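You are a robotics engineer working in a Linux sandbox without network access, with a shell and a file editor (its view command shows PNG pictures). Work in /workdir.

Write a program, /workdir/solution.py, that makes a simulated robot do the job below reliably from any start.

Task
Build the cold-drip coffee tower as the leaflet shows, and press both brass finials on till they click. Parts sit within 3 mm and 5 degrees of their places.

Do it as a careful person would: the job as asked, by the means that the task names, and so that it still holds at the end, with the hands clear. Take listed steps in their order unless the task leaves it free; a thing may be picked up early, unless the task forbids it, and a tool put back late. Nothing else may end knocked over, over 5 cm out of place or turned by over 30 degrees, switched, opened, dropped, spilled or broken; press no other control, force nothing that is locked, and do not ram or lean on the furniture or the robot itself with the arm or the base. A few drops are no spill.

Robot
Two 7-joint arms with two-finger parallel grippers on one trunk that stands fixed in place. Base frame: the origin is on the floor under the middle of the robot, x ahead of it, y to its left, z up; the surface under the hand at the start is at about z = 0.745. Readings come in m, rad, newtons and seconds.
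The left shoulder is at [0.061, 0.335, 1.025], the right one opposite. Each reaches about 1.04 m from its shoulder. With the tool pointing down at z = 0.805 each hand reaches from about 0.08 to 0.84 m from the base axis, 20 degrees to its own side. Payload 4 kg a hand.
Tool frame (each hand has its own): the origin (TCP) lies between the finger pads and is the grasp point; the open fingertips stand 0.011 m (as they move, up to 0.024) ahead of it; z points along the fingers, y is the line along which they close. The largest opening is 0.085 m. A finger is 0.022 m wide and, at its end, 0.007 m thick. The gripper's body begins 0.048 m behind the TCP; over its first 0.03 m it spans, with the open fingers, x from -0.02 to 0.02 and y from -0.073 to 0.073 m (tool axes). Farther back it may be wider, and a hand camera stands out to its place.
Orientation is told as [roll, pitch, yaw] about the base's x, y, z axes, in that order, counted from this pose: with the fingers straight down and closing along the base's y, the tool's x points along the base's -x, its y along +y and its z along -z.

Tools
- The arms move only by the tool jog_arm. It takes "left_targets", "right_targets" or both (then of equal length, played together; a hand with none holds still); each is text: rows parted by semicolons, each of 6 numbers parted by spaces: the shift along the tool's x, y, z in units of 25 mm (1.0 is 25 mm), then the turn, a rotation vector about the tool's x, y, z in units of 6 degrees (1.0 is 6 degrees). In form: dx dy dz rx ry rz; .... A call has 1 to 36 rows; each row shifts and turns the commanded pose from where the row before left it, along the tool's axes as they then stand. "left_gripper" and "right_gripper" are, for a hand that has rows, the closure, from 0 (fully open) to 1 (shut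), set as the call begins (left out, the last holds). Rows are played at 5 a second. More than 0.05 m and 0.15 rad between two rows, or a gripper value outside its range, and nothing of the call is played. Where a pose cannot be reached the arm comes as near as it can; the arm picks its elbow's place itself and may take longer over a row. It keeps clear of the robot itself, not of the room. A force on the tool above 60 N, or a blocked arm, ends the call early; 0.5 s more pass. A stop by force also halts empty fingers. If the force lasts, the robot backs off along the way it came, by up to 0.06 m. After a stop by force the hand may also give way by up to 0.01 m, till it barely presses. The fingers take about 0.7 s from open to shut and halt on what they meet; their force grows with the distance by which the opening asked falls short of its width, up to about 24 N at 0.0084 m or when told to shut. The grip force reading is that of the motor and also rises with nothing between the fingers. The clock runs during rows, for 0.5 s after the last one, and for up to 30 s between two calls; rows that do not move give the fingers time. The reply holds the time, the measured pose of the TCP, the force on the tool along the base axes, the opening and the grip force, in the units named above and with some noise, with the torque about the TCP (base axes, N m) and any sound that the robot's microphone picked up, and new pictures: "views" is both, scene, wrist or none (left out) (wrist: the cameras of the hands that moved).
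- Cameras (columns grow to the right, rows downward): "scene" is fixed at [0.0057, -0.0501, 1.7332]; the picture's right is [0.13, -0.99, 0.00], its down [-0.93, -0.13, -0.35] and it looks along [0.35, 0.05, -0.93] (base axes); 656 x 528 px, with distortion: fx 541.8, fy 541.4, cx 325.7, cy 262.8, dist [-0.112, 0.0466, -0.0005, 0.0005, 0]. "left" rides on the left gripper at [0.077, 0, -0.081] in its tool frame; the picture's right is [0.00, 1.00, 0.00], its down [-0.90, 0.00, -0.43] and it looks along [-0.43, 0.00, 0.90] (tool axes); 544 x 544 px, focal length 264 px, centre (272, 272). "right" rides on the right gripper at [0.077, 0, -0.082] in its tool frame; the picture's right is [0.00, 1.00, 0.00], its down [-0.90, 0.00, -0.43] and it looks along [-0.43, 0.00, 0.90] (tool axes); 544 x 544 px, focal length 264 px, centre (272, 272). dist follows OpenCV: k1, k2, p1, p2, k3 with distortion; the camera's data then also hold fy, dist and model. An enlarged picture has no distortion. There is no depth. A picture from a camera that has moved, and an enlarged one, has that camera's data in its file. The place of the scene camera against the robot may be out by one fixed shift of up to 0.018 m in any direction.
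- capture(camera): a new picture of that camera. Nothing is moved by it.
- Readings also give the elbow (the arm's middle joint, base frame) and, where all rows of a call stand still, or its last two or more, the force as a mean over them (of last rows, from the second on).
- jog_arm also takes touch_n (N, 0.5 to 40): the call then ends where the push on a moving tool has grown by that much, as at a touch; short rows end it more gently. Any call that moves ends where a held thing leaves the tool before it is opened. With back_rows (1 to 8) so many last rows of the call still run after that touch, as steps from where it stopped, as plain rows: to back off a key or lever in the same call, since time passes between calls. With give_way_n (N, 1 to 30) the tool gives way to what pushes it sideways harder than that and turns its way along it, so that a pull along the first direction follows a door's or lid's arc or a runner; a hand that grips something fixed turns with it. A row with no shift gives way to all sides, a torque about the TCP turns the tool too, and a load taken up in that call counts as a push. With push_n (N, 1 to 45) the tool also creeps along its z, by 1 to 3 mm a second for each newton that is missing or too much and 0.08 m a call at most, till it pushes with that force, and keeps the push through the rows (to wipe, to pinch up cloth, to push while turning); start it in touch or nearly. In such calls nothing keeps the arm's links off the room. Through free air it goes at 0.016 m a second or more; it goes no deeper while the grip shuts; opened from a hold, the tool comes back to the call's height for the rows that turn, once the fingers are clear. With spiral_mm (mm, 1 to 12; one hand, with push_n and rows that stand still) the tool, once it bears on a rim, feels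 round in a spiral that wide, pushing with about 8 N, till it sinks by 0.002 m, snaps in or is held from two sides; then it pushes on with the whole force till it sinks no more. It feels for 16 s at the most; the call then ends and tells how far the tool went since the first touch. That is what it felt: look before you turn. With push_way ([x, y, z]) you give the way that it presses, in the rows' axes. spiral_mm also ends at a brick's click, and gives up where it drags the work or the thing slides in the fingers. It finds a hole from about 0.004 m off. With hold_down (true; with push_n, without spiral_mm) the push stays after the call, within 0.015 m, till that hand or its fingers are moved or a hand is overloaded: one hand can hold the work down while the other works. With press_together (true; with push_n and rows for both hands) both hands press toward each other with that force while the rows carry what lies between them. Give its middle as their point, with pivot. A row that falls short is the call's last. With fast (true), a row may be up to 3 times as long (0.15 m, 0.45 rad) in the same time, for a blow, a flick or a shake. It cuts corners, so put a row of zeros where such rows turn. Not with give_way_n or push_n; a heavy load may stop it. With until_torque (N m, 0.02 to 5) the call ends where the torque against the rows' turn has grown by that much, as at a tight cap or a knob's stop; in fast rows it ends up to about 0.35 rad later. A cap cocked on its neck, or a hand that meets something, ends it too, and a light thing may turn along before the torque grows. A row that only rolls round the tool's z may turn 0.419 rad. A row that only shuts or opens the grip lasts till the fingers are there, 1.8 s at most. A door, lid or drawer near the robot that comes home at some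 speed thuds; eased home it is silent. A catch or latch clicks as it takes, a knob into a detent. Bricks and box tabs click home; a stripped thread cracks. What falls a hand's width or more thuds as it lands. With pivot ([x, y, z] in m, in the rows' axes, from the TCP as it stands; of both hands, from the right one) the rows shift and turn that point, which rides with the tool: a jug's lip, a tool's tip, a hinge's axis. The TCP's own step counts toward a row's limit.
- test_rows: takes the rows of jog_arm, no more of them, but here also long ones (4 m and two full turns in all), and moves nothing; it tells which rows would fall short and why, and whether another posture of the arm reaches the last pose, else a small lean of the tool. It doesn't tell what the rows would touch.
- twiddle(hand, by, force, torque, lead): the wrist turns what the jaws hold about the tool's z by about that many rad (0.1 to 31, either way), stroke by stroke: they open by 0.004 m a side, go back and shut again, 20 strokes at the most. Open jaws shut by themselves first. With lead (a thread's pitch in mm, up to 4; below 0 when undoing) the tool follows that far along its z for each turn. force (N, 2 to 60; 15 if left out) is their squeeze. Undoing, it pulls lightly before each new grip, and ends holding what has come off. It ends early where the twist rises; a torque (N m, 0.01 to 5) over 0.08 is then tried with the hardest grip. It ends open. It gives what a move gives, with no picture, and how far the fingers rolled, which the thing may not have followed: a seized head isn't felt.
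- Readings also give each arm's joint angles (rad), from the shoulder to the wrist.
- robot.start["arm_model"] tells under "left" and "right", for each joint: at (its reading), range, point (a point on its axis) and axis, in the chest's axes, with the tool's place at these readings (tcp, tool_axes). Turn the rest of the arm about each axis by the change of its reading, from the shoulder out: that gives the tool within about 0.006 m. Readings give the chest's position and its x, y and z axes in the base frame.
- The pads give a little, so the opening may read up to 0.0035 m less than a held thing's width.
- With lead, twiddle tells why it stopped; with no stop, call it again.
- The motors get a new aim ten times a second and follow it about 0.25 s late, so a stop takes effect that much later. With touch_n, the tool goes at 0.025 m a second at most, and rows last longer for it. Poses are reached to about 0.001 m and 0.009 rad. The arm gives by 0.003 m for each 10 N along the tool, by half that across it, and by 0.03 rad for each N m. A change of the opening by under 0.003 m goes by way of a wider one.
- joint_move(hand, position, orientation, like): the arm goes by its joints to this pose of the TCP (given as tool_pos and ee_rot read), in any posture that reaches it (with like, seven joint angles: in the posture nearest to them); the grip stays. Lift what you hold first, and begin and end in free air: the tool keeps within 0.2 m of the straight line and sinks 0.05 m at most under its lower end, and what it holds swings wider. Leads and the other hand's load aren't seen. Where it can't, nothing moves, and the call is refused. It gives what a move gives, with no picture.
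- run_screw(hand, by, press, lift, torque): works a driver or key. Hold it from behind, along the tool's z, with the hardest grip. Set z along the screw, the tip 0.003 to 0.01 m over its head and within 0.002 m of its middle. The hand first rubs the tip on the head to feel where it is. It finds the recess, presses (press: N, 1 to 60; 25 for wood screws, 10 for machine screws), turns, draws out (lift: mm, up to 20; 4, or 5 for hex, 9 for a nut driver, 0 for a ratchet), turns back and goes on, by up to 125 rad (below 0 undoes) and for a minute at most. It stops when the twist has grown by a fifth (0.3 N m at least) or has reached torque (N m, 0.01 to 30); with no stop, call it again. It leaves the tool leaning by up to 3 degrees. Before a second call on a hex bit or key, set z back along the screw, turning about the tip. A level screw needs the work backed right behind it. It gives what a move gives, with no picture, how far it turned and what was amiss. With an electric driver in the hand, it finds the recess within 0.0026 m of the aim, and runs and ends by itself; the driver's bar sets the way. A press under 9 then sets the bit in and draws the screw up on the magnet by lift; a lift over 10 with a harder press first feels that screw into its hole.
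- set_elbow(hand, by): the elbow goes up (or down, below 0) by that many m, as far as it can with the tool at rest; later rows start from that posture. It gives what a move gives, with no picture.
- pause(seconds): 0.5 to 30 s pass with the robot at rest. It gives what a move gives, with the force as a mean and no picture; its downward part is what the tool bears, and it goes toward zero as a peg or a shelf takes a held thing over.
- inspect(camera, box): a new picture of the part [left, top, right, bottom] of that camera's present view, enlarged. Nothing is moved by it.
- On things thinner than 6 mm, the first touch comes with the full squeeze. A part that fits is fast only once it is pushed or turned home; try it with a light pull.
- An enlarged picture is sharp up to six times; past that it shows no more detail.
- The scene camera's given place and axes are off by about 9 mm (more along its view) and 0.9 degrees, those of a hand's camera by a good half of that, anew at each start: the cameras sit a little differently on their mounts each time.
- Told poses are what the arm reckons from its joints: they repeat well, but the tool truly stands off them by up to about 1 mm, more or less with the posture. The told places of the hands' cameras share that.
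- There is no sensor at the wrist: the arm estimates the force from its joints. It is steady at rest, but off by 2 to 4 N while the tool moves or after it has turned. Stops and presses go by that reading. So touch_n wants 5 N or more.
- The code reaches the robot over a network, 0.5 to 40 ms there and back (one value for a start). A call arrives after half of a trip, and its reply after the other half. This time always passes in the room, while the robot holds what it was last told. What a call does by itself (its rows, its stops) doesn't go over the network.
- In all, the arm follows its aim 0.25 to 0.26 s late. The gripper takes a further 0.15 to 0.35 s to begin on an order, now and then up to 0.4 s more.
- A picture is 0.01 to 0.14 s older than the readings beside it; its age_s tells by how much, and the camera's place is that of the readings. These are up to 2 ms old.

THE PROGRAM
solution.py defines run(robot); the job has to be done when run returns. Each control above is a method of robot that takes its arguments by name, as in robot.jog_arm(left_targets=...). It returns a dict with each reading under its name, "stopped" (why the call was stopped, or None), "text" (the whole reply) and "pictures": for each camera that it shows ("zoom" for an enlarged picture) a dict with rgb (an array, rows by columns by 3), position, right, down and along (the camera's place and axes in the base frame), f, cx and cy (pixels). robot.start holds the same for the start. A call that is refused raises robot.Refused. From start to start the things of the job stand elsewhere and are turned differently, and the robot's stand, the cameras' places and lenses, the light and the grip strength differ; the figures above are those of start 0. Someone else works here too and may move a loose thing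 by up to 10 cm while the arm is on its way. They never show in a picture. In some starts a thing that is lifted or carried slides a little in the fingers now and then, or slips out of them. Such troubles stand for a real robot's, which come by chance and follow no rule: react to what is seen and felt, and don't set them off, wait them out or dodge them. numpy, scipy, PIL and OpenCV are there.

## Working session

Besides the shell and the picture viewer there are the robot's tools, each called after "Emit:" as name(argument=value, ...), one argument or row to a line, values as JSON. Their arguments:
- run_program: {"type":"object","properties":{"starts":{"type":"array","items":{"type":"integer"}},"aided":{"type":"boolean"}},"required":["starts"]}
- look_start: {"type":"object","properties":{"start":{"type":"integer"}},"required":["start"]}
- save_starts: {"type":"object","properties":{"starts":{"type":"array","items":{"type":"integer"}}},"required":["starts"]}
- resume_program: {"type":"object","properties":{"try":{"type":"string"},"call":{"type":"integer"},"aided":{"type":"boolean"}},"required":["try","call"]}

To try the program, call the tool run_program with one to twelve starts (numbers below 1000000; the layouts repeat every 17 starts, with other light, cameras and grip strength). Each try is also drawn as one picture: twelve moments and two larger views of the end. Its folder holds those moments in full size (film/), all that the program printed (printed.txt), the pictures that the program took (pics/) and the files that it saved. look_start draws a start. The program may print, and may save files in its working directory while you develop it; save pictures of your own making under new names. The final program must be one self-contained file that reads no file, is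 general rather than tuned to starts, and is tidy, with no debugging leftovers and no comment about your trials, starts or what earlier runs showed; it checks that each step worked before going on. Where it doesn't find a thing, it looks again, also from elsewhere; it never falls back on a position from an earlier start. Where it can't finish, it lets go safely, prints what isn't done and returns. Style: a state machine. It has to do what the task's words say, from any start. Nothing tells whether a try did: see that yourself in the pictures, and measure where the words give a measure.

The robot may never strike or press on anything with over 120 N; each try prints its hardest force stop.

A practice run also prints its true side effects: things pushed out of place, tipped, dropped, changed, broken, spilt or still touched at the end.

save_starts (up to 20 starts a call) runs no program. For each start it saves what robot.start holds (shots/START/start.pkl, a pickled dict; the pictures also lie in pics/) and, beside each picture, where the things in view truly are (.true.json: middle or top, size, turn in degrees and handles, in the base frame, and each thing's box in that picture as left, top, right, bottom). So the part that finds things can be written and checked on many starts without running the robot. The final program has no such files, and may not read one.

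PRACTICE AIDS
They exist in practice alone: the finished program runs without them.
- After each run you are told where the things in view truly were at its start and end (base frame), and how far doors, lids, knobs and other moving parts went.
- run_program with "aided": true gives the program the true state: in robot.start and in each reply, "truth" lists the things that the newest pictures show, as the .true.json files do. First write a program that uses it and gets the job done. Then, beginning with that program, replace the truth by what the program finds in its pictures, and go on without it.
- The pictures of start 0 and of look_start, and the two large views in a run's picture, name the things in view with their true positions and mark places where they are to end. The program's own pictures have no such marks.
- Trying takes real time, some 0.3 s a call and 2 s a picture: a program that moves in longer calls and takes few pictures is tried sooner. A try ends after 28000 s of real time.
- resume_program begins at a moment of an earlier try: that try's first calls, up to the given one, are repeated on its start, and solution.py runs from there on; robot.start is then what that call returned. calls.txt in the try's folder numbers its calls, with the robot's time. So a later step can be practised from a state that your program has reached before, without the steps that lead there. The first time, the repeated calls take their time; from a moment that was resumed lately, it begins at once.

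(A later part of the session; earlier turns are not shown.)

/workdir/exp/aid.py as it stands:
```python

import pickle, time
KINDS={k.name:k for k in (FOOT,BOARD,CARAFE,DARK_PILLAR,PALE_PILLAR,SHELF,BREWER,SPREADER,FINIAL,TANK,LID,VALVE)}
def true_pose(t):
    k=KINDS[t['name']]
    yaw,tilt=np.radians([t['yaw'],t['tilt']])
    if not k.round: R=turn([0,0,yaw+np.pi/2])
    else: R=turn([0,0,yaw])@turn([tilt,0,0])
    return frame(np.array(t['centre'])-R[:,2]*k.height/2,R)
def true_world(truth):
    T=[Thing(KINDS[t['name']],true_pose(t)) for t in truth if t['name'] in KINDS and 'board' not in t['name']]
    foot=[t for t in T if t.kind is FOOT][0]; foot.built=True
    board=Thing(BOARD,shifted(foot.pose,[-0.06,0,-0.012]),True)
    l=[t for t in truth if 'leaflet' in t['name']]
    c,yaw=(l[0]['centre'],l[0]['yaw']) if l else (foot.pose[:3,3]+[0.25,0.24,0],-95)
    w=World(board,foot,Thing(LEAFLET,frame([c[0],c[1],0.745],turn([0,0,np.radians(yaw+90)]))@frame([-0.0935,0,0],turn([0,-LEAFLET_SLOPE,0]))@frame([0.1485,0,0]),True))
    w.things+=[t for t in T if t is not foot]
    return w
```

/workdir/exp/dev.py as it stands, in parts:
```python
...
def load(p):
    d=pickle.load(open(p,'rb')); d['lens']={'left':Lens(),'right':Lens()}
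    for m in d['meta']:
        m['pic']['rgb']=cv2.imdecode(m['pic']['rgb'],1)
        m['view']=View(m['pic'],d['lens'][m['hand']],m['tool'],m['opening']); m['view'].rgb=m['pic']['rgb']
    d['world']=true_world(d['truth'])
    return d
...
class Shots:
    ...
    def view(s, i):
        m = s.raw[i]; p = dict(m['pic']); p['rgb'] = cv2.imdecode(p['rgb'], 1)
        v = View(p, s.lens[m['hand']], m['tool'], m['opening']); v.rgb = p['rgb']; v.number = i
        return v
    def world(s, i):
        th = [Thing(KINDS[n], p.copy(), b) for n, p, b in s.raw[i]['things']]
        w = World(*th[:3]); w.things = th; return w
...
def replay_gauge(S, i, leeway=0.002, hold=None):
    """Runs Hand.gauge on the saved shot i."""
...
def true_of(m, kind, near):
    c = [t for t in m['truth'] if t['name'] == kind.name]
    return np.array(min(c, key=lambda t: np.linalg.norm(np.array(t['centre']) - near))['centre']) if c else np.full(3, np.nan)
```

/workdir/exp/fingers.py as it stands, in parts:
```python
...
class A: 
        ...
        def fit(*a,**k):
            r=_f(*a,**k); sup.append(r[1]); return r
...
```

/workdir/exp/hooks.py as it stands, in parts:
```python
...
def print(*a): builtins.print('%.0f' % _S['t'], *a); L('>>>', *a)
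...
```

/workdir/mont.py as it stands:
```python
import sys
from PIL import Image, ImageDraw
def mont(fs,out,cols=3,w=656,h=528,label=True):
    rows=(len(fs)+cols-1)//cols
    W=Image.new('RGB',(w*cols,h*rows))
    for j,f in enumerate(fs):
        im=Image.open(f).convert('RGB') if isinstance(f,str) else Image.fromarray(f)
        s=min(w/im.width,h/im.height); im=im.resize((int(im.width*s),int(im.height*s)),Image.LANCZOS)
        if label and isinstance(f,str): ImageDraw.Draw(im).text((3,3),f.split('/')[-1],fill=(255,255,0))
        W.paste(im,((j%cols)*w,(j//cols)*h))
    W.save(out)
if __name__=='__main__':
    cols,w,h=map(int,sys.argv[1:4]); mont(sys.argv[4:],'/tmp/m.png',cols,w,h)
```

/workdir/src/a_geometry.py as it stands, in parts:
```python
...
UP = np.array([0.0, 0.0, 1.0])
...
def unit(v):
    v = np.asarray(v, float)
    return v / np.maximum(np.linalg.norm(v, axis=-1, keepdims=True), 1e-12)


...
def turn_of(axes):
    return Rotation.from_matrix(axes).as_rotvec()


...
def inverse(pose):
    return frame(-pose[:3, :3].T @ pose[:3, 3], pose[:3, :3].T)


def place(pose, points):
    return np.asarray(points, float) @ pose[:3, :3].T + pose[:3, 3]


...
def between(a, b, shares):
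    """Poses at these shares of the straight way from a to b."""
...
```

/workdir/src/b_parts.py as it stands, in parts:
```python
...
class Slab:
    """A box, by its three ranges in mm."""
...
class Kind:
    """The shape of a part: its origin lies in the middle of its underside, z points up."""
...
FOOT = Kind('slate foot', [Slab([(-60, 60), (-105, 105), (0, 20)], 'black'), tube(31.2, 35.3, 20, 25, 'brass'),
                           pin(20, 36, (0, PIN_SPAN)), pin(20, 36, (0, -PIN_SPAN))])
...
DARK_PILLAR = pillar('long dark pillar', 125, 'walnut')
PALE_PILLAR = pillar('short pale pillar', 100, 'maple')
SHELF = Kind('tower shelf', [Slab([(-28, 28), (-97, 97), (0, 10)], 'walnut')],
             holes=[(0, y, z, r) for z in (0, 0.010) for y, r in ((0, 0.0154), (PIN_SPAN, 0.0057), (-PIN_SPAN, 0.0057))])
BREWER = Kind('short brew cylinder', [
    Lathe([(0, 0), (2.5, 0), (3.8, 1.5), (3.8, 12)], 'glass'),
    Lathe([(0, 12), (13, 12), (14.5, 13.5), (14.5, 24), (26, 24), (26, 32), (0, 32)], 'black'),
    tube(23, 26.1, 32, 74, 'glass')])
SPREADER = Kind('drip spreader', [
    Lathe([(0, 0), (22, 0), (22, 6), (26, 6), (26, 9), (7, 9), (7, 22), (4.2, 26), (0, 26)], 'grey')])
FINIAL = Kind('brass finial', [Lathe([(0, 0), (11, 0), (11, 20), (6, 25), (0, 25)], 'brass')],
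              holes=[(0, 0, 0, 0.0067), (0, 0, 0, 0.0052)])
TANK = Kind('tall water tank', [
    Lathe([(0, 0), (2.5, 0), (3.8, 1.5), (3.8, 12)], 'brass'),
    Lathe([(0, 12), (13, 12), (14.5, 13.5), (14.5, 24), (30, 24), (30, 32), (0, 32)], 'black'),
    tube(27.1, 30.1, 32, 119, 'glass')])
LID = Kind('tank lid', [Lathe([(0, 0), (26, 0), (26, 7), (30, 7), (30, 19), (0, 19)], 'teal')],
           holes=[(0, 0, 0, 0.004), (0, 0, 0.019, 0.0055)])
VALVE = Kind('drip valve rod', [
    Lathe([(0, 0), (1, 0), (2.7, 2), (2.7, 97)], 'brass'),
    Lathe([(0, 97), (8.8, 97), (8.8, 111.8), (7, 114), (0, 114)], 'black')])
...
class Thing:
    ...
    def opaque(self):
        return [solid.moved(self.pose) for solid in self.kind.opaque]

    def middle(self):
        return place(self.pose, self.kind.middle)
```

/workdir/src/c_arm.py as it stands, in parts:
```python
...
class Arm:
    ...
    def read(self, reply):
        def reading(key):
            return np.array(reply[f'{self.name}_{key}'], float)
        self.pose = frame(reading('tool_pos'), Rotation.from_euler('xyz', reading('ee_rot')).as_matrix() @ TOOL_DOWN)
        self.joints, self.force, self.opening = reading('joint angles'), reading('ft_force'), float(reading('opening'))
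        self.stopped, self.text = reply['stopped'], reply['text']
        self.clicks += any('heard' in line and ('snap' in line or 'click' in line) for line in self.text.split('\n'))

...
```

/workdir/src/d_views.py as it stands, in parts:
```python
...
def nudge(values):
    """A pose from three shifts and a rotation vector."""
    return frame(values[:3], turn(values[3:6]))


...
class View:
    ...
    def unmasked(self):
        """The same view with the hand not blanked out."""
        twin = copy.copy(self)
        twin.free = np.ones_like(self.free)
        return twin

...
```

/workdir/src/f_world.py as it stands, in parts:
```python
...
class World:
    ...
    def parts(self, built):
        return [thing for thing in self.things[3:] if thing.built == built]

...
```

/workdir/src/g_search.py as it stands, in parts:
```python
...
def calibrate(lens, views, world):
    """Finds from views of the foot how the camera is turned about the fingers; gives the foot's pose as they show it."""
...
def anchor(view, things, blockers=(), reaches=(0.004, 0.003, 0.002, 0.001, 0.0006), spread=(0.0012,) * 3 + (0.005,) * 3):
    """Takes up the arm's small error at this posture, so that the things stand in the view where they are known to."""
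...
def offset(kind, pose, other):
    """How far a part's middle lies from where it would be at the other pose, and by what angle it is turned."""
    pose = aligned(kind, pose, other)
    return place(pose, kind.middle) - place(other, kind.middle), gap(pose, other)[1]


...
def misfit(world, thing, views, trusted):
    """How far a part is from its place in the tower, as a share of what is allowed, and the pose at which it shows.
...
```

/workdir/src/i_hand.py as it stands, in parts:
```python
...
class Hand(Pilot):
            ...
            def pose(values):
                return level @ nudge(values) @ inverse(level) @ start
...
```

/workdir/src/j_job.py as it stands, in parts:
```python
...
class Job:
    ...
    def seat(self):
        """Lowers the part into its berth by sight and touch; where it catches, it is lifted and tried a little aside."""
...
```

```bash
cd /workdir && cat > /tmp/a.py <<'E'
exec(open('/workdir/exp/dev.py').read())
rows=[]
for run in sys.argv[2:]:
    S=Shots(run)
    for i,m in enumerate(S.raw):
        if m['state']!='check' or m['target'] is None: continue
        W=S.world(i); th=W.things[m['target']]
        if th.kind not in (TANK,LID,VALVE,BREWER,SPREADER): continue
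        T=m['truth']; foot=[t for t in T if t['name']=='slate foot']
        allfoot=[np.array(t['centre']) for mm in S.raw[:i+1] for t in mm['truth'] if t['name']=='slate foot'][-1]
        tr=true_of(m,th.kind,th.middle())-allfoot
        v=S.view(i); fx=[W.foot,W.board]+[t for t in W.parts(True) if t is not th]
        anchor(v,fx,th.opaque()); a=offset(th.kind,misfit(W,th,[v],False)[1],th.pose)[0]
        v=S.view(i); fx=[W.foot,W.board]+[t for t in W.parts(True) if t.kind in(DARK_PILLAR,PALE_PILLAR,FINIAL)]
        anchor(v,fx,W.opaque(fx)); b=offset(th.kind,misfit(W,th,[v],False)[1],th.pose)[0]
        rows.append((th.kind.name,tr[:2]*1000,a[:2]*1000,b[:2]*1000,m['hand'],run))
pickle.dump(rows,open(sys.argv[1],'wb'))
E
(OMP_NUM_THREADS=1 python3 /tmp/a.py /tmp/r1 022_start23 022_start43 022_start67 020_start18 020_start19 017_start24 015_start21 &  OMP_NUM_THREADS=1 python3 /tmp/a.py /tmp/r2 022_start64 021_start25 021_start27 021_start28 021_start81 020_start20 020_start22 ; wait); python3 - <<'E'
import pickle,numpy as np
np.set_printoptions(precision=1,suppress=True)
R=pickle.load(open('/tmp/r1','rb'))+pickle.load(open('/tmp/r2','rb'))
for k in sorted(set(r[0] for r in R)):
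    X=np.array([[r[1],r[2],r[3]] for r in R if r[0]==k and np.abs(r[1]).max()<5])
    print(k,len(X),'true mean',X[:,0].mean(0),'rms',np.sqrt((X[:,0]**2).mean(0)),'| all-anchored err rms',np.sqrt(((X[:,1]-X[:,0])**2).mean(0)),'| firm-anchored',np.sqrt(((X[:,2]-X[:,0])**2).mean(0)))
for r in R:
    if r[0] in('tall water tank',): print(r[5],r[4],r[1],r[2],r[3])
E
```

```text
drip spreader 14 true mean [ 0.6 -0.2] rms [1.  1.3] | all-anchored err rms [0.7 1. ] | firm-anchored [0.4 1. ]
drip valve rod 14 true mean [0.6 0.1] rms [1.1 1.4] | all-anchored err rms [1.1 1.5] | firm-anchored [0.8 1.8]
short brew cylinder 16 true mean [ 0.6 -0.5] rms [0.9 1.5] | all-anchored err rms [0.6 1.4] | firm-anchored [0.4 1.3]
tall water tank 14 true mean [0.7 0.9] rms [0.9 1.3] | all-anchored err rms [1.4 1.3] | firm-anchored [1.3 1.2]
tank lid 14 true mean [0.8 1.1] rms [1.  1.5] | all-anchored err rms [0.8 1.2] | firm-anchored [0.6 0.7]
022_start23 right [1. 2.] [0.5 0.8] [0.7 1. ]
022_start43 right [ 0. -1.] [-0.6 -0.9] [-0.5 -0.8]
022_start67 right [ 1. -1.] [ 1.1 -2. ] [ 1.1 -1.1]
020_start18 right [0. 1.] [-0.   0.9] [-0.2  0.8]
020_start19 right [1. 1.] [-1.5 -0.4] [-1.4 -0.5]
017_start24 right [1. 1.] [ 0.5 -1.5] [ 0.2 -1.4]
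015_start21 right [2. 1.] [0.3 1.6] [1.3 0.8]
022_start64 right [1. 1.] [-2.   0.6] [-1.8  0.5]
021_start25 right [1. 1.] [ 0.1 -0.3] [ 0.4 -0.3]
021_start27 right [0. 1.] [1.5 0. ] [ 1.4 -0.2]
021_start28 right [0. 2.] [-1.9  0.1] [-2.   0.2]
021_start81 right [1. 0.] [-0.5  1.7] [-0.3  1.4]
020_start20 right [1. 1.] [-0.1  0.3] [0.6 0.4]
020_start22 right [0. 2.] [-0.   0.8] [-0.3  0.9]
```

```bash
cd /workdir && cat > exp/bias.py <<'E'
exec(open('/workdir/exp/dev.py').read())
rows=[]
for run in sys.argv[2:]:
    S=Shots(run)
    for i,m in enumerate(S.raw[:-1]):
        if m['state']!='seat' or S.raw[i+1]['state']!='check' or m['goal'][0][2,3]<0.77: continue
        feet=[np.array(t['centre']) for mm in S.raw[:i+1] for t in mm['truth'] if t['name']=='slate foot']
        r,h,v,b=replay_gauge(S,i,0.0005); k=h.load.kind; W=h.world
        goal=place(m['goal'][0],k.middle); tg=goal-W.foot.middle()+feet[-1]-[0,0,0.0]
        tl=true_of(m,k,h.load.middle()); fin=true_of(S.raw[i+1],k,goal); tg[2]=goal[2]-W.foot.pose[2,3]+0.757
        bl=h.load.middle(); bg=place(r@inverse(m['tool']),bl)
        z=m['tool'][:3,2]; a=unit(z*(1,1,0)); F=np.array([a,np.cross(UP,a),UP])
        rows.append(dict(kind=k.name,run=run,hand=m['hand'],lean=np.degrees(np.arccos(-z[2])),above=m['tool'][2,0]>0,load=F@(bl-tl)*1000,goal=F@(bg-tg)*1000,fin=F@(fin-tg)*1000,i=i))
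pickle.dump(rows,open(sys.argv[1],'wb'))
E
(OMP_NUM_THREADS=1 python3 exp/bias.py /tmp/r1 022_start23 022_start43 022_start67 020_start18 020_start19 017_start24 015_start21 022_start29 &  OMP_NUM_THREADS=1 python3 exp/bias.py /tmp/r2 022_start64 021_start25 021_start27 021_start28 021_start81 020_start20 020_start22 ; wait); cat > exp/bias_show.py <<'E'
import pickle,numpy as np
np.set_printoptions(precision=1,suppress=True)
R=pickle.load(open('/tmp/r1','rb'))+pickle.load(open('/tmp/r2','rb'))
R=[r for r in R if np.isfinite(r['load']).all() and np.abs(r['fin']).max()<6 and np.abs(r['load']).max()<8]
for key in sorted(set((r['kind'],r['above']) for r in R)):
    X=[r for r in R if (r['kind'],r['above'])==key]
    g=lambda n:np.array([r[n] for r in X]); net=g('goal')-g('load')
    print('%-20s'%key[0],int(key[1]),'%2d'%len(X),'lean %2.0f'%g('lean').mean(),'load',g('load').mean(0),'goal',g('goal').mean(0),'net',net.mean(0),'sd',net.std(0),'final',g('fin').mean(0)[:2],g('fin').std(0)[:2])
E
python3 exp/bias_show.py
```

```text
brass finial         0 10 lean 55 load [1.5 0.2 1.6] goal [ 0.4 -0.1  1.6] net [-1.1 -0.3  0. ] sd [1.5 0.3 1. ] final [-0.1  0.1] [0.7 0.2]
brass finial         1 19 lean 28 load [-1.  -0.1  0. ] goal [-0.3 -0.2 -0.3] net [ 0.7 -0.  -0.3] sd [0.8 0.7 1. ] final [ 0.  -0.2] [0.4 0.4]
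carafe               0  5 lean 50 load [-1.6  0.1  1.7] goal [-0.4  0.2  0.2] net [ 1.1  0.1 -1.5] sd [0.6 0.2 0.5] final [0.9 0.1] [0.3 0.5]
carafe               1 10 lean 50 load [-0.9  0.   0.7] goal [-0.9  0.  -0.4] net [-0.   0.  -1.1] sd [1.2 0.6 1. ] final [-0.1  0. ] [0.4 0.7]
drip spreader        0  2 lean  0 load [0.6 0.4 0.6] goal [0.1 0.7 0.1] net [-0.5  0.3 -0.5] sd [0.1 2.3 0.8] final [ 0.1 -0. ] [1.  1.8]
drip spreader        1 13 lean  7 load [-1.4  0.1  0.1] goal [ 0.1 -0.   0.2] net [ 1.5 -0.1  0. ] sd [0.7 0.8 1.3] final [ 1.2 -0.1] [0.6 0.7]
drip valve rod       0 13 lean 45 load [2.5 0.3 0.6] goal [ 1.4 -0.2  0.6] net [-1.1 -0.6  0. ] sd [2.1 0.7 1.1] final [-0.  -0.5] [1.5 0.9]
drip valve rod       1  1 lean 54 load [-2.  -0.2 -1.3] goal [ 0.2 -1.1  0.3] net [ 2.2 -1.   1.6] sd [0. 0. 0.] final [ 2.1 -0.7] [0. 0.]
long dark pillar     1 30 lean 45 load [-0.8  0.1  0.4] goal [-0.3  0.2  0. ] net [ 0.6  0.1 -0.3] sd [0.8 0.5 0.6] final [-0.   0.1] [0.1 0.2]
short brew cylinder  0  3 lean 45 load [-2.3 -0.   1.5] goal [-1.1 -0.2  0.6] net [ 1.2 -0.2 -0.9] sd [0.5 0.4 0.1] final [0.7 0.3] [0.5 0.5]
short brew cylinder  1 12 lean 39 load [-0.4  0.2 -0. ] goal [-0.2  0.3  0. ] net [0.2 0.1 0.1] sd [1.1 0.6 0.8] final [0.1 0.2] [0.7 0.9]
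short pale pillar    1 30 lean 45 load [-0.8 -0.2  0.9] goal [-0.2 -0.3  0.3] net [ 0.6 -0.2 -0.6] sd [0.8 0.7 0.9] final [ 0.2 -0.1] [0.5 0.4]
tall water tank      0  1 lean 89 load [-0.3  1.9  0.1] goal [-0.2  2.1  0.1] net [ 0.1  0.2 -0.1] sd [0. 0. 0.] final [-0.3  1. ] [0. 0.]
tall water tank      1 13 lean 44 load [-0.8 -0.1  0.4] goal [-0.1 -0.7 -0.3] net [ 0.6 -0.5 -0.7] sd [0.7 0.6 0.8] final [ 0.8 -0.5] [1.  0.7]
tank lid             0  1 lean 23 load [1.3 0.5 1.6] goal [ 1.1 -0.7  0.8] net [-0.1 -1.2 -0.8] sd [0. 0. 0.] final [ 1. -1.] [0. 0.]
tank lid             1 13 lean 15 load [-1.2 -0.3  0.8] goal [ 0.1 -0.4 -0.1] net [ 1.3 -0.1 -0.9] sd [1.1 0.9 0.4] final [ 1.3 -0.1] [0.9 0.9]
tower shelf          1 30 lean 15 load [-0.5 -0.1  1.2] goal [-0.  -0.1 -0.2] net [ 0.5  0.1 -1.4] sd [0.7 0.6 1.1] final [-0. -0.] [0.8 0.7]
```

```bash
cd /workdir && cat exp/fingers.py | head -40; cat > exp/bias2.py <<'E'
exec(open('/workdir/exp/dev.py').read())
DZ=float(sys.argv[2]); _fp=finger_pads
def finger_pads(o):
    k=_fp(o); return Kind('p',[Slab(s.spans*1000+np.array([[0],[0],[DZ]]),'grey') for s in k.slabs])
def recal(S):
    W=S.world(8); feet=[]
    for name in('left','right'):
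        idx=[i for i,m in enumerate(S.raw[:24]) if m['hand']==name and m['state']=='orient']
        L=S.lens[name]; old=L.seat.copy(); m=S.raw[idx[0]]
        L.seat=np.eye(4); view=S.view(idx[0]).unmasked(); s0=S.raw[idx[1]]['seat']
        start=np.r_[s0[:3,3],turn_of(s0[:3,:3])]
        values,sup=fit(finger_pads(m['opening']),[view],lambda values,_:inverse(view.told@nudge(values))@view.tool,[0.007,0.007,0.01]+[0.004]*3,(0.0005,0.0003,0.0002),(),start+np.r_[(inverse(view.told)@view.tool)[:3,2]*-DZ/1000,0,0,0])
        L.seat=nudge(values); views=[S.view(i) for i in idx[1:]]
        calibrate(L,views[:5],W); foot,sup=calibrate(L,views,W); feet.append(foot)
    return between(*feet,[0.5])[0],feet
rows=[]
for run in sys.argv[3:]:
    S=Shots(run); foot,both=recal(S); _w=S.world
    mot=foot@inverse(S.world(25).foot.pose)
    tf=[np.array(t['centre']) for mm in S.raw[:20] for t in mm['truth'] if t['name']=='slate foot'][-1]
    print(run,(place(both[0],FOOT.middle)-tf)*1000,(place(both[1],FOOT.middle)-tf)*1000,flush=True)
    for m in S.raw[20:]:
        if m['things']: m['things']=[(n,mot@p if b or j<2 else p,b) for j,(n,p,b) in enumerate(m['things'])]
        if m['goal']: m['goal']=(mot@m['goal'][0],m['goal'][1])
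    for i,m in enumerate(S.raw[:-1]):
        if m['state']!='seat' or S.raw[i+1]['state']!='check' or m['goal'][0][2,3]<0.77: continue
        feet=[np.array(t['centre']) for mm in S.raw[:i+1] for t in mm['truth'] if t['name']=='slate foot']
        r,h,v,b=replay_gauge(S,i,0.002); k=h.load.kind; W=h.world
        goal=place(m['goal'][0],k.middle); tg=goal-W.foot.middle()+feet[-1]-[0,0,0.0]
        tl=true_of(m,k,h.load.middle()); fin=true_of(S.raw[i+1],k,goal); tg[2]=goal[2]-W.foot.pose[2,3]+0.757
        bl=h.load.middle(); bg=place(r@inverse(m['tool']),bl)
        z=m['tool'][:3,2]; a=unit(z*(1,1,0)+0.01*m['tool'][:3,0]*(1,1,0)); F=np.array([a,np.cross(UP,a),UP])
        rows.append(dict(kind=k.name,run=run,hand=m['hand'],lean=np.degrees(np.arccos(-z[2])),above=m['tool'][2,0]>0,load=F@(bl-tl)*1000,goal=F@(bg-tg)*1000,fin=F@(fin-tg)*1000,i=i))
pickle.dump(rows,open(sys.argv[1],'wb'))
E
A="022_start23 022_start43 022_start67 020_start18 020_start19 022_start29"; B="022_start64 021_start25 021_start27 021_start28 021_start81 020_start20 020_start22"
for dz in 1.4; do (OMP_NUM_THREADS=1 python3 exp/bias2.py /tmp/r1 $dz $A &  OMP_NUM_THREADS=1 python3 exp/bias2.py /tmp/r2 $dz $B ; wait); python3 exp/bias_show.py; done
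```

```text
exec(open('/workdir/exp/dev.py').read())
class A: 
    name='x'
    def grip(s,*a): pass
for f in sorted(glob.glob('/workdir/runs/*/shots.pkl')):
    run=f.split('/')[-2]
    if run[:3] in('018','019') or run<sys.argv[1]: continue
    S=Shots(run)
    if len(S.raw)<20 or S.raw[0]['state']!='orient' or S.raw[2]['pic']['f']>270: continue
    for i in (0,1):
        m=S.raw[i]; v=S.view(i); h=Hand.__new__(Hand); h.lens=v.lens=Lens(); h.arm=A(); h.arm.pose=m['tool']; h.arm.opening=m['opening']; h.mount=inverse(m['tool'])@v.told; h.shoot=lambda p:v
        sup=[]; _f=fit
        def fit(*a,**k):
            r=_f(*a,**k); sup.append(r[1]); return r
        h.study_fingers(); fit=_f
        print(run,i,'old',S.raw[2+i]['seat'][:3,3]*1000,'new',h.lens.seat[:3,3]*1000,round(sup[-1],2))
022_start23 [ 1.64 -0.21  1.29] [1.   0.76 2.44]
022_start64 [-0.13  0.15  0.89] [-0.28  0.07  0.18]
022_start43 [-0.65 -0.54  0.51] [ 1.54 -1.33  0.75]
021_start25 [ 0.37 -0.44 -0.17] [1.41 0.36 2.27]
021_start27 [0.84 0.36 1.25] [-0.43  1.36  0.74]
022_start67 [0.73 0.25 0.88] [-1.04 -0.3   0.99]
021_start28 [-1.33 -0.79  0.86] [0.96 0.32 1.29]
020_start18 [-0.49  1.55 -3.44] [-0.94  0.23  1.51]
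020_start19 [-0.08  0.22  0.36] [0.02 0.61 1.01]
021_start81 [ 1.15 -0.84  0.48] [0.83 0.12 1.63]
020_start20 [ 0.29 -0.03 -0.  ] [-0.09 -0.11  1.6 ]
022_start29 [-0.52  0.79 -0.71] [1.08 0.56 1.5 ]
020_start22 [ 0.04  0.92 -0.89] [-0.56  0.2   0.89]
brass finial         0  9 lean 58 load [0.2 0.1 2.1] goal [-0.7 -0.6  2.4] net [-0.8 -0.7  0.2] sd [2.2 0.8 1.5] final [ 0.1 -0. ] [0.8 0.2]
brass finial         1 16 lean 30 load [-1.5 -0.1  0. ] goal [-0.7 -0.1  0.2] net [0.9 0.  0.2] sd [0.9 0.6 1.2] final [-0.1 -0.2] [0.4 0.4]
carafe               0  5 lean 50 load [-1.7  0.1  2. ] goal [-0.6  0.2  0.4] net [ 1.2  0.1 -1.5] sd [0.6 0.2 0.5] final [0.9 0.1] [0.3 0.5]
carafe               1  8 lean 49 load [-1.2  0.1  0.6] goal [-1.5 -0.1  0.1] net [-0.3 -0.2 -0.5] sd [1.4 0.5 1.2] final [-0.1 -0.1] [0.4 0.7]
drip spreader        0  2 lean  0 load [-1.1  0.4  0.4] goal [ 1.1  0.4 -0.1] net [ 2.2 -0.1 -0.5] sd [0.2 0.9 0.1] final [ 1.8 -0.8] [0.1 0.1]
drip spreader        1 11 lean  7 load [-1.8  0.2 -0. ] goal [0.1 0.1 0.3] net [ 1.8 -0.1  0.3] sd [0.8 0.9 1.1] final [1.2 0. ] [0.5 0.7]
drip valve rod       0 12 lean 45 load [1.2 0.4 0.8] goal [ 0.4 -0.2  1.3] net [-0.8 -0.5  0.5] sd [1.8 0.7 1. ] final [ 0.1 -0.5] [1.5 0.9]
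long dark pillar     1 26 lean 45 load [-1.4  0.1  0.5] goal [-0.8  0.1  0.6] net [ 0.6 -0.   0.1] sd [0.8 0.6 0.8] final [-0.   0.1] [0.1 0.2]
short brew cylinder  0  2 lean 45 load [-1.9 -0.5  1.1] goal [-1.  -0.5  0.3] net [ 0.9 -0.1 -0.8] sd [0.4 0.4 0. ] final [0.5 0. ] [0.5 0. ]
short brew cylinder  1 11 lean 38 load [-1.1  0.1  0.5] goal [-0.4  0.2  0.8] net [0.7 0.1 0.3] sd [1.4 0.6 0.8] final [0.2 0.2] [0.7 0.9]
short pale pillar    1 26 lean 46 load [-1.6 -0.   1.1] goal [-0.7 -0.3  0.9] net [ 0.9 -0.2 -0.2] sd [0.8 0.8 0.8] final [ 0.2 -0.1] [0.5 0.4]
tall water tank      0  1 lean 89 load [-1.3  1.9  0.2] goal [-0.4  1.3 -0. ] net [ 0.9 -0.6 -0.2] sd [0. 0. 0.] final [-0.3  1. ] [0. 0.]
tall water tank      1 11 lean 43 load [-1.6  0.   0.8] goal [-0.8 -0.6  0.2] net [ 0.8 -0.6 -0.6] sd [0.7 0.5 0.9] final [ 0.7 -0.6] [1.1 0.6]
tank lid             0  1 lean 23 load [1.6 0.5 2.4] goal [ 0.8 -0.7  1.9] net [-0.8 -1.2 -0.5] sd [0. 0. 0.] final [ 1. -1.] [0. 0.]
tank lid             1 11 lean 14 load [-1.7 -0.2  1.3] goal [-0.3 -0.5  0.8] net [ 1.5 -0.3 -0.5] sd [1.  0.9 0.7] final [ 1.2 -0.2] [1. 1.]
tower shelf          1 26 lean 14 load [-0.8 -0.2  1.5] goal [-0.1 -0.3  0.6] net [ 0.7 -0.1 -0.9] sd [0.8 0.7 1.2] final [ 0.  -0.1] [0.8 0.7]
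```

```bash
cd /workdir && A="022_start23 022_start43 022_start67 020_start18 020_start19 022_start29"; B="022_start64 021_start25 021_start27 021_start28 021_start81 020_start20 020_start22"
for dz in 0 -1.5; do (OMP_NUM_THREADS=1 python3 exp/bias2.py /tmp/r1 $dz $A &  OMP_NUM_THREADS=1 python3 exp/bias2.py /tmp/r2 $dz $B ; wait) | python3 -c "
import sys,re,numpy as np
X=np.array([[float(x) for x in re.findall(r'-?\d+\.\d*',l.split(' ',1)[1])] for l in sys.stdin]); print('foot err',X.mean(0).round(2),X.std(0).round(2))"; python3 exp/bias_show.py; done
```

```text
foot err [ 0.11  0.07 -0.22  0.22  0.27  0.64] [0.74 0.7  1.05 0.86 0.59 0.47]
brass finial         0  9 lean 58 load [ 0.7 -0.   1.8] goal [-0.1 -0.6  1.6] net [-0.7 -0.6 -0.2] sd [1.7 0.5 1.3] final [ 0.1 -0. ] [0.8 0.2]
brass finial         1 16 lean 30 load [-0.9 -0.1 -0.1] goal [-0.3 -0.  -0.5] net [ 0.6  0.1 -0.3] sd [0.7 0.6 1.1] final [-0.  -0.2] [0.4 0.4]
carafe               0  5 lean 50 load [-1.5  0.1  1.7] goal [-0.4  0.2  0.2] net [ 1.1  0.1 -1.5] sd [0.6 0.2 0.4] final [0.9 0.1] [0.3 0.5]
carafe               1  8 lean 49 load [-0.9  0.   0.6] goal [-1.  -0.1 -0.5] net [-0.  -0.2 -1.1] sd [1.3 0.5 1.1] final [-0.1 -0.1] [0.4 0.7]
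drip spreader        0  2 lean  0 load [-1.2  0.3  0.5] goal [1.1 0.4 0.1] net [ 2.3  0.1 -0.4] sd [0.2 0.8 0.7] final [ 1.8 -0.8] [0.1 0.1]
drip spreader        1 11 lean  7 load [-1.4  0.1 -0.1] goal [0.1 0.1 0. ] net [1.5 0.  0.1] sd [0.6 0.7 1.4] final [1.2 0. ] [0.5 0.7]
drip valve rod       0 12 lean 45 load [1.2 0.4 0.8] goal [ 1.4 -0.2  0.5] net [ 0.1 -0.5 -0.2] sd [1.5 0.7 1. ] final [ 0.1 -0.5] [1.5 0.9]
long dark pillar     1 26 lean 45 load [-0.7  0.1  0.3] goal [-0.2  0.1 -0. ] net [ 0.5  0.1 -0.3] sd [0.8 0.5 0.6] final [-0.   0.1] [0.1 0.2]
short brew cylinder  0  2 lean 45 load [-2.1 -0.5  1.2] goal [-1.2 -0.5  0.4] net [ 0.9 -0.1 -0.8] sd [0.4 0.4 0. ] final [0.5 0. ] [0.5 0. ]
short brew cylinder  1 11 lean 38 load [-0.4  0.1 -0.2] goal [-0.2  0.2 -0. ] net [0.2 0.1 0.2] sd [1.1 0.6 0.8] final [0.2 0.2] [0.7 0.9]
short pale pillar    1 26 lean 46 load [-0.8 -0.   0.9] goal [-0.1 -0.2  0.3] net [ 0.7 -0.1 -0.7] sd [0.8 0.7 0.9] final [ 0.2 -0.1] [0.5 0.4]
tall water tank      0  1 lean 89 load [-0.3  1.9  0.1] goal [-0.2  2.1  0.1] net [ 0.1  0.2 -0.1] sd [0. 0. 0.] final [-0.3  1. ] [0. 0.]
tall water tank      1 11 lean 43 load [-0.8  0.   0.3] goal [-0.2 -0.6 -0.4] net [ 0.6 -0.6 -0.7] sd [0.7 0.5 0.8] final [ 0.7 -0.6] [1.1 0.6]
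tank lid             0  1 lean 23 load [1.2 0.5 1.6] goal [ 1.3 -0.7  0.7] net [ 0.1 -1.2 -0.9] sd [0. 0. 0.] final [ 1. -1.] [0. 0.]
tank lid             1 11 lean 14 load [-1.2 -0.2  0.8] goal [-0.  -0.5 -0.2] net [ 1.2 -0.3 -0.9] sd [1.1 0.8 0.4] final [ 1.2 -0.2] [1. 1.]
tower shelf          1 26 lean 14 load [-0.5 -0.2  1.1] goal [-0.  -0.2 -0.3] net [ 0.5  0.  -1.4] sd [0.7 0.7 1.1] final [ 0.  -0.1] [0.8 0.7]
foot err [-0.01 -0.05 -1.22  0.15  0.33 -0.35] [0.73 0.71 0.74 0.84 0.58 0.59]
brass finial         0  9 lean 58 load [ 1.5 -0.2  1.2] goal [ 0.7 -0.6  0.8] net [-0.7 -0.5 -0.4] sd [1.5 0.3 1.4] final [ 0.1 -0. ] [0.8 0.2]
brass finial         1 16 lean 30 load [ 0.2 -0.1 -0.7] goal [ 0.4 -0.  -1.4] net [ 0.2  0.1 -0.7] sd [0.8 0.6 1.6] final [-0.1 -0.2] [0.4 0.4]
carafe               0  5 lean 50 load [-0.3  0.1  0.7] goal [ 1.   0.2 -0.8] net [ 1.3  0.1 -1.6] sd [0.7 0.2 0.4] final [0.9 0.1] [0.3 0.5]
carafe               1  8 lean 49 load [ 0.1  0.  -0.1] goal [-0.1 -0.2 -1.3] net [-0.2 -0.2 -1.2] sd [2.2 0.6 2.2] final [-0.1 -0.1] [0.4 0.7]
drip spreader        0  2 lean  0 load [-0.4 -0.1  0.1] goal [ 1.   0.3 -1.4] net [ 1.4  0.4 -1.6] sd [0.6 0.4 1.2] final [ 1.8 -0.8] [0.1 0.1]
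drip spreader        1 10 lean  7 load [-0.8  0.   0.2] goal [-0.   0.  -1.5] net [ 0.7  0.  -1.7] sd [0.6 0.7 0.7] final [ 1.2 -0. ] [0.5 0.7]
drip valve rod       0 12 lean 45 load [1.2 0.3 0.1] goal [ 2.8 -0.2 -0.5] net [ 1.6 -0.6 -0.6] sd [1.7 0.7 0.8] final [ 0.1 -0.5] [1.5 0.9]
long dark pillar     1 26 lean 45 load [ 0.4  0.1 -0.1] goal [ 0.7  0.1 -1.2] net [ 0.3  0.1 -1.1] sd [0.9 0.5 1.2] final [-0.   0.1] [0.1 0.2]
short brew cylinder  0  2 lean 45 load [-0.9 -0.5  0. ] goal [ 0.  -0.5 -0.8] net [ 0.9 -0.1 -0.8] sd [0.4 0.4 0. ] final [0.5 0. ] [0.5 0. ]
short brew cylinder  1 11 lean 38 load [ 0.8  0.1 -1.3] goal [ 0.5  0.2 -1.5] net [-0.3  0.1 -0.1] sd [1.2 0.6 0.9] final [0.2 0.2] [0.7 0.9]
short pale pillar    1 26 lean 46 load [ 0.4 -0.   0.5] goal [ 0.9 -0.1 -1. ] net [ 0.5 -0.  -1.5] sd [1.  0.8 0.9] final [ 0.2 -0.1] [0.5 0.4]
tall water tank      0  1 lean 89 load [2.4 1.9 0.1] goal [2.3 2.2 0.1] net [-0.1  0.3 -0. ] sd [0. 0. 0.] final [-0.3  1. ] [0. 0.]
tall water tank      1 11 lean 43 load [ 0.2  0.  -0.4] goal [ 0.3 -0.5 -1.3] net [ 0.1 -0.5 -0.8] sd [0.9 0.5 0.9] final [ 0.7 -0.6] [1.1 0.6]
tank lid             0  1 lean 23 load [1.  0.5 0.2] goal [ 2.2 -0.7 -1.3] net [ 1.2 -1.2 -1.5] sd [0. 0. 0.] final [ 1. -1.] [0. 0.]
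tank lid             1 11 lean 14 load [-0.7 -0.2 -0.7] goal [ 0.3 -0.5 -1.7] net [ 1.1 -0.3 -0.9] sd [1.1 0.8 0.7] final [ 1.2 -0.2] [1. 1.]
tower shelf          1 26 lean 14 load [-0.  -0.2 -0.2] goal [ 0.1 -0.1 -1.9] net [ 0.1  0.1 -1.7] sd [0.7 0.7 1.4] final [ 0.  -0.1] [0.8 0.7]
```

```bash
cd /workdir && sed -i 's/^DZ=float(sys.argv\[2\]);/DX,DZ=map(float,sys.argv[2].split(","));/; s/np.array(\[\[0\],\[0\],\[DZ\]\])/np.array([[DX],[0],[DZ]])/; s/(inverse(view.told)@view.tool)\[:3,2\]\*-DZ\/1000/(inverse(view.told)@view.tool)[:3,:3]@[DX,0,DZ]\/1000/' exp/bias2.py && grep -n "DX" exp/bias2.py | cut -c1-120; A="022_start23 022_start43 022_start67 020_start18 020_start19 022_start29"; B="022_start64 021_start25 021_start27 021_start28 021_start81 020_start20 020_start22"
for dz in 1,-0.4 0,-1.5; do (OMP_NUM_THREADS=1 python3 exp/bias2.py /tmp/r1 $dz $A &  OMP_NUM_THREADS=1 python3 exp/bias2.py /tmp/r2 $dz $B ; wait) | python3 -c "
import sys,re,numpy as np
X=np.array([[float(x) for x in re.findall(r'-?\d+\.\d*',l.split(' ',1)[1])] for l in sys.stdin]); print('foot err',X.mean(0).round(2),X.std(0).round(2))"; python3 exp/bias_show.py | cut -c1-130; done
```

```text
2:DX,DZ=map(float,sys.argv[2].split(",")); _fp=finger_pads
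4:    k=_fp(o); return Kind('p',[Slab(s.spans*1000+np.array([[DX],[0],[DZ]]),'grey') for s in k.slabs])
12:        values,sup=fit(finger_pads(m['opening']),[view],lambda values,_:inverse(view.told@nudge(values))@view.tool,[0
foot err [ 0.11 -0.02 -0.2   0.22  0.33  0.72] [0.74 0.72 1.08 0.85 0.6  0.46]
brass finial         0  9 lean 58 load [ 0.9 -0.2  1.8] goal [-0.1 -0.7  1.2] net [-1.  -0.5 -0.6] sd [1.6 0.5 1.4] final [ 0.1 -0
brass finial         1 16 lean 30 load [-0.4 -0.1 -0. ] goal [-0.1 -0.   0.1] net [0.4 0.  0.1] sd [1.2 0.7 1.1] final [-0.1 -0.2]
carafe               0  5 lean 50 load [-2.6  0.1  1.4] goal [-1.3  0.2 -0.2] net [ 1.3  0.1 -1.5] sd [0.7 0.2 0.4] final [0.9 0.1
carafe               1  8 lean 49 load [-0.3  0.   0.8] goal [-0.8 -0.1  0.2] net [-0.5 -0.1 -0.7] sd [1.2 0.5 1.1] final [-0.1 -0
drip spreader        0  2 lean  0 load [-0.5  0.2  0.6] goal [1.9 0.2 0.5] net [ 2.4  0.  -0.1] sd [0.2 0.9 0.7] final [ 1.8 -0.8]
drip spreader        1 11 lean  7 load [-0.8  0.  -0. ] goal [0.9 0.1 0.4] net [1.8 0.1 0.4] sd [0.7 0.7 0.9] final [1.2 0. ] [0.5
drip valve rod       0 12 lean 45 load [0.3 0.4 0.6] goal [ 0.8 -0.1  0.2] net [ 0.5 -0.5 -0.4] sd [1.5 0.7 1.1] final [ 0.1 -0.5]
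long dark pillar     1 26 lean 45 load [-0.3  0.1  0.5] goal [-0.   0.2  0.4] net [ 0.3  0.1 -0.1] sd [0.7 0.5 0.7] final [-0.   0
short brew cylinder  0  2 lean 45 load [-3.  -0.5  0.8] goal [-1.4 -0.6 -0.2] net [ 1.7 -0.1 -1. ] sd [0.8 0.4 0.1] final [0.5 0. 
short brew cylinder  1 11 lean 38 load [0.1 0.1 0.5] goal [-0.1  0.2  0.5] net [-0.1  0.1 -0.1] sd [1.1 0.6 0.8] final [0.2 0.2] [
short pale pillar    1 26 lean 46 load [-0.4 -0.1  1.2] goal [ 0.1 -0.2  0.8] net [ 0.4 -0.1 -0.4] sd [0.8 0.8 0.8] final [ 0.2 -0
tall water tank      0  1 lean 89 load [-0.6  1.9 -0.8] goal [-0.6  2.1 -0.9] net [-0.   0.2 -0.1] sd [0. 0. 0.] final [-0.3  1. ]
tall water tank      1 11 lean 43 load [-0.5  0.   1. ] goal [-0.  -0.5  0.2] net [ 0.5 -0.6 -0.8] sd [0.7 0.5 0.8] final [ 0.7 -0
tank lid             0  1 lean 23 load [0.2 0.5 1.5] goal [ 0.3 -0.7  0.7] net [ 0.1 -1.2 -0.9] sd [0. 0. 0.] final [ 1. -1.] [0. 
tank lid             1 11 lean 14 load [-0.5 -0.2  1.1] goal [ 0.7 -0.5  0.4] net [ 1.2 -0.3 -0.7] sd [1.1 0.8 0.4] final [ 1.2 -0
tower shelf          1 26 lean 14 load [ 0.3 -0.2  1.4] goal [ 0.1 -0.1  0. ] net [-0.2  0.  -1.3] sd [0.7 0.6 1.1] final [ 0.  -0
foot err [0.18 0.15 0.51 0.29 0.21 1.44] [0.77 0.69 1.18 0.86 0.6  0.46]
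brass finial         0  9 lean 58 load [-0.   0.   2.1] goal [-0.9 -0.6  2.2] net [-0.8 -0.7  0.1] sd [2.  0.8 1.4] final [ 0.1 -0
brass finial         1 16 lean 30 load [-1.8 -0.1  0.1] goal [-0.7 -0.   0.7] net [1.1 0.1 0.6] sd [1.1 0.6 0.9] final [-0.1 -0.2]
carafe               0  5 lean 50 load [-2.4  0.1  2.5] goal [-1.5  0.2  1.1] net [ 0.9  0.1 -1.4] sd [0.6 0.2 0.5] final [0.9 0.1
carafe               1  8 lean 49 load [-1.5  0.   0.7] goal [-1.9 -0.1  0.5] net [-0.4 -0.1 -0.3] sd [1.4 0.5 1.2] final [-0.1 -0
drip spreader        0  2 lean  0 load [-1.9  0.4  0.7] goal [1.1 0.4 1.5] net [ 3.  -0.   0.8] sd [0.2 1.1 0.8] final [ 1.8 -0.8]
drip spreader        1 11 lean  7 load [-2.3  0.   0. ] goal [-0.   0.1  0.7] net [2.3 0.  0.7] sd [0.7 0.8 0.7] final [1.2 0. ] [
drip valve rod       0 12 lean 45 load [1.2 0.4 0.9] goal [ 0.2 -0.2  1.4] net [-1.  -0.5  0.6] sd [1.3 0.7 0.9] final [ 0.1 -0.5]
long dark pillar     1 26 lean 45 load [-1.6  0.1  0.5] goal [-1.   0.1  0.9] net [0.7 0.  0.4] sd [0.8 0.6 0.7] final [-0.   0.1]
short brew cylinder  0  2 lean 45 load [-3.  -0.5  2.2] goal [-1.7 -0.6  1.3] net [ 1.3 -0.1 -1. ] sd [0.7 0.4 0.1] final [0.5 0. 
short brew cylinder  1 11 lean 38 load [-1.3  0.1  0.7] goal [-0.6  0.2  1. ] net [0.7 0.1 0.3] sd [1.2 0.6 0.7] final [0.2 0.2] [
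short pale pillar    1 26 lean 46 load [-1.8 -0.   1.2] goal [-0.8 -0.3  1.2] net [ 0.9 -0.2  0. ] sd [0.8 0.8 0.9] final [ 0.2 -0
tall water tank      0  1 lean 89 load [-1.8  1.9  0.2] goal [-0.5  0.9 -0.1] net [ 1.3 -1.  -0.2] sd [0. 0. 0.] final [-0.3  1. ]
tall water tank      1 11 lean 43 load [-1.7  0.   0.9] goal [-0.8 -0.6  0.5] net [ 0.9 -0.6 -0.5] sd [0.7 0.6 0.8] final [ 0.7 -0
tank lid             0  1 lean 23 load [1.5 0.5 2.4] goal [ 0.7 -0.7  1.9] net [-0.8 -1.2 -0.4] sd [0. 0. 0.] final [ 1. -1.] [0. 
tank lid             1 11 lean 14 load [-1.8 -0.2  1.5] goal [-0.3 -0.5  1. ] net [ 1.5 -0.3 -0.5] sd [1.1 0.8 0.4] final [ 1.2 -0
tower shelf          1 26 lean 14 load [-0.9 -0.2  1.6] goal [-0.1 -0.3  0.8] net [ 0.8 -0.1 -0.8] sd [0.7 0.8 0.7] final [ 0.  -0
```

```bash
cd /workdir && python3 - <<'E'
s=open('exp/bias2.py').read()
s=s.replace("        bl=h.load.middle();","        dev=np.nanmean([true_of(m,t.kind,t.middle())-(t.middle()-W.foot.middle()+feet[-1]) for t in (b[-1:] if k is not SHELF else [t for t in b if t.kind is not BREWER][-2:])],0)*(1,1,0) if b and b[-1].kind is not FOOT else np.zeros(3)\n        if k is VALVE: dev=(true_of(m,LID,goal)-(goal-W.foot.middle()+feet[-1]))*(1,1,0)\n        tg=tg+np.nan_to_num(dev)\n        bl=h.load.middle();")
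open('exp/bias2.py','w').write(s)
E
A="022_start23 022_start43 022_start67 020_start18 020_start19 022_start29"; B="022_start64 021_start25 021_start27 021_start28 021_start81 020_start20 020_start22"
for dz in 0,0 0.7,0.5 ; do (OMP_NUM_THREADS=1 python3 exp/bias2.py /tmp/r1 $dz $A &  OMP_NUM_THREADS=1 python3 exp/bias2.py /tmp/r2 $dz $B ; wait) | python3 -c "
import sys,re,numpy as np
X=np.array([[float(x) for x in re.findall(r'-?\d+\.\d*',l.split(' ',1)[1])] for l in sys.stdin]); print('foot err',X.mean(0).round(2),X.std(0).round(2))"; python3 exp/bias_show.py | awk '$0 !~ / 0  [12] lean/' | cut -c1-140; done
```

```text
foot err [ 0.11  0.07 -0.22  0.22  0.27  0.64] [0.74 0.7  1.05 0.86 0.59 0.47]
brass finial         0  9 lean 58 load [ 0.7 -0.   1.8] goal [ 0.2 -0.1  1.6] net [-0.4 -0.  -0.2] sd [1.4 0.7 1.3] final [0.4 0.5] [0.6 0.5
brass finial         1 16 lean 30 load [-0.9 -0.1 -0.1] goal [-0.5  0.3 -0.5] net [ 0.5  0.3 -0.3] sd [0.7 0.7 1.1] final [-0.2  0. ] [0.7 0
carafe               0  5 lean 50 load [-1.5  0.1  1.7] goal [-0.4  0.2  0.2] net [ 1.1  0.1 -1.5] sd [0.6 0.2 0.4] final [0.9 0.1] [0.3 0.5
carafe               1  8 lean 49 load [-0.9  0.   0.6] goal [-1.  -0.1 -0.5] net [-0.  -0.2 -1.1] sd [1.3 0.5 1.1] final [-0.1 -0.1] [0.4 0
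drip spreader        1 11 lean  7 load [-1.4  0.1 -0.1] goal [-0.4  0.1  0. ] net [1.  0.  0.1] sd [0.6 0.5 1.4] final [0.7 0. ] [0.5 0.5]
drip valve rod       0 12 lean 45 load [1.2 0.4 0.8] goal [0.3 0.4 0.5] net [-0.9  0.  -0.2] sd [1.4 0.5 1. ] final [-1.   0.1] [1.1 0.7]
long dark pillar     1 26 lean 45 load [-0.7  0.1  0.3] goal [-0.2  0.1 -0. ] net [ 0.5  0.1 -0.3] sd [0.8 0.5 0.6] final [-0.   0.1] [0.1 0
short brew cylinder  1 11 lean 38 load [-0.4  0.1 -0.2] goal [ 0.   0.1 -0. ] net [ 0.4 -0.1  0.2] sd [1.  0.4 0.8] final [0.4 0. ] [1.  0.8
short pale pillar    1 26 lean 46 load [-0.8 -0.   0.9] goal [-0.3 -0.1  0.3] net [ 0.4 -0.1 -0.7] sd [0.6 0.6 0.9] final [-0.1 -0.1] [0.5 0
tall water tank      1 11 lean 43 load [-0.8  0.   0.3] goal [-0.5 -0.2 -0.4] net [ 0.3 -0.2 -0.7] sd [0.8 0.4 0.8] final [ 0.4 -0.2] [0.9 0
tank lid             1 11 lean 14 load [-1.2 -0.2  0.8] goal [-0.9 -0.4 -0.2] net [ 0.3 -0.1 -0.9] sd [0.5 0.4 0.4] final [ 0.3 -0. ] [0.5 0
tower shelf          1 26 lean 14 load [-0.5 -0.2  1.1] goal [-0.  -0.2 -0.3] net [ 0.5 -0.  -1.4] sd [0.7 0.5 1.1] final [-0.  -0.2] [0.8 0
foot err [ 0.07 -0.03 -0.57  0.19  0.33  0.29] [0.73 0.72 0.98 0.85 0.6  0.47]
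brass finial         0  9 lean 58 load [ 1.2 -0.2  1.6] goal [ 0.6 -0.1  1. ] net [-0.6  0.1 -0.6] sd [1.4 0.6 1.3] final [0.4 0.5] [0.6 0.5
brass finial         1 16 lean 30 load [-0.1 -0.1 -0.2] goal [-0.   0.2 -0.6] net [ 0.1  0.3 -0.4] sd [1.  0.8 1.1] final [-0.2  0. ] [0.7 0
carafe               0  5 lean 50 load [-1.8  0.1  1. ] goal [-0.5  0.2 -0.5] net [ 1.3  0.1 -1.6] sd [0.7 0.2 0.4] final [0.9 0.1] [0.3 0.5
carafe               1  8 lean 49 load [-0.1  0.   0.6] goal [-0.4 -0.1 -0.5] net [-0.3 -0.1 -1.2] sd [1.3 0.5 1.1] final [-0.1 -0.1] [0.4 0
drip spreader        1 11 lean  7 load [-0.6  0.  -0.1] goal [ 0.2  0.1 -0.3] net [ 0.8  0.  -0.2] sd [0.6 0.5 1.2] final [0.7 0. ] [0.5 0.5
drip valve rod       0 12 lean 45 load [0.7 0.4 0.2] goal [ 0.5  0.4 -0.2] net [-0.2  0.1 -0.4] sd [1.3 0.5 0.7] final [-1.   0.1] [1.1 0.7]
long dark pillar     1 26 lean 45 load [0.1 0.1 0.3] goal [ 0.3  0.2 -0.2] net [ 0.3  0.1 -0.5] sd [0.8 0.5 0.6] final [-0.   0.1] [0.1 0.2]
short brew cylinder  1 11 lean 38 load [ 0.4  0.1 -0.1] goal [ 0.4  0.1 -0.2] net [-0.  -0.1 -0.1] sd [0.9 0.4 0.8] final [0.4 0. ] [1.  0.8
short pale pillar    1 26 lean 46 load [ 0. -0.  1.] goal [ 0.2 -0.1  0.1] net [ 0.2 -0.  -0.9] sd [0.7 0.6 0.8] final [-0.1 -0.1] [0.5 0.4]
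tall water tank      1 11 lean 43 load [-0.2  0.   0.4] goal [-0.2 -0.1 -0.3] net [-0.  -0.1 -0.8] sd [1.  0.4 0.8] final [ 0.4 -0.2] [0.9 0
tank lid             1 11 lean 14 load [-0.4 -0.2  0.6] goal [-0.2 -0.3 -0.4] net [ 0.2 -0.1 -1. ] sd [0.5 0.4 0.4] final [ 0.3 -0. ] [0.5 0
tower shelf          1 26 lean 14 load [ 0.3 -0.2  1. ] goal [ 0.1 -0.2 -0.7] net [-0.2  0.  -1.8] sd [0.7 0.5 1.1] final [-0.  -0.2] [0.8 0
```

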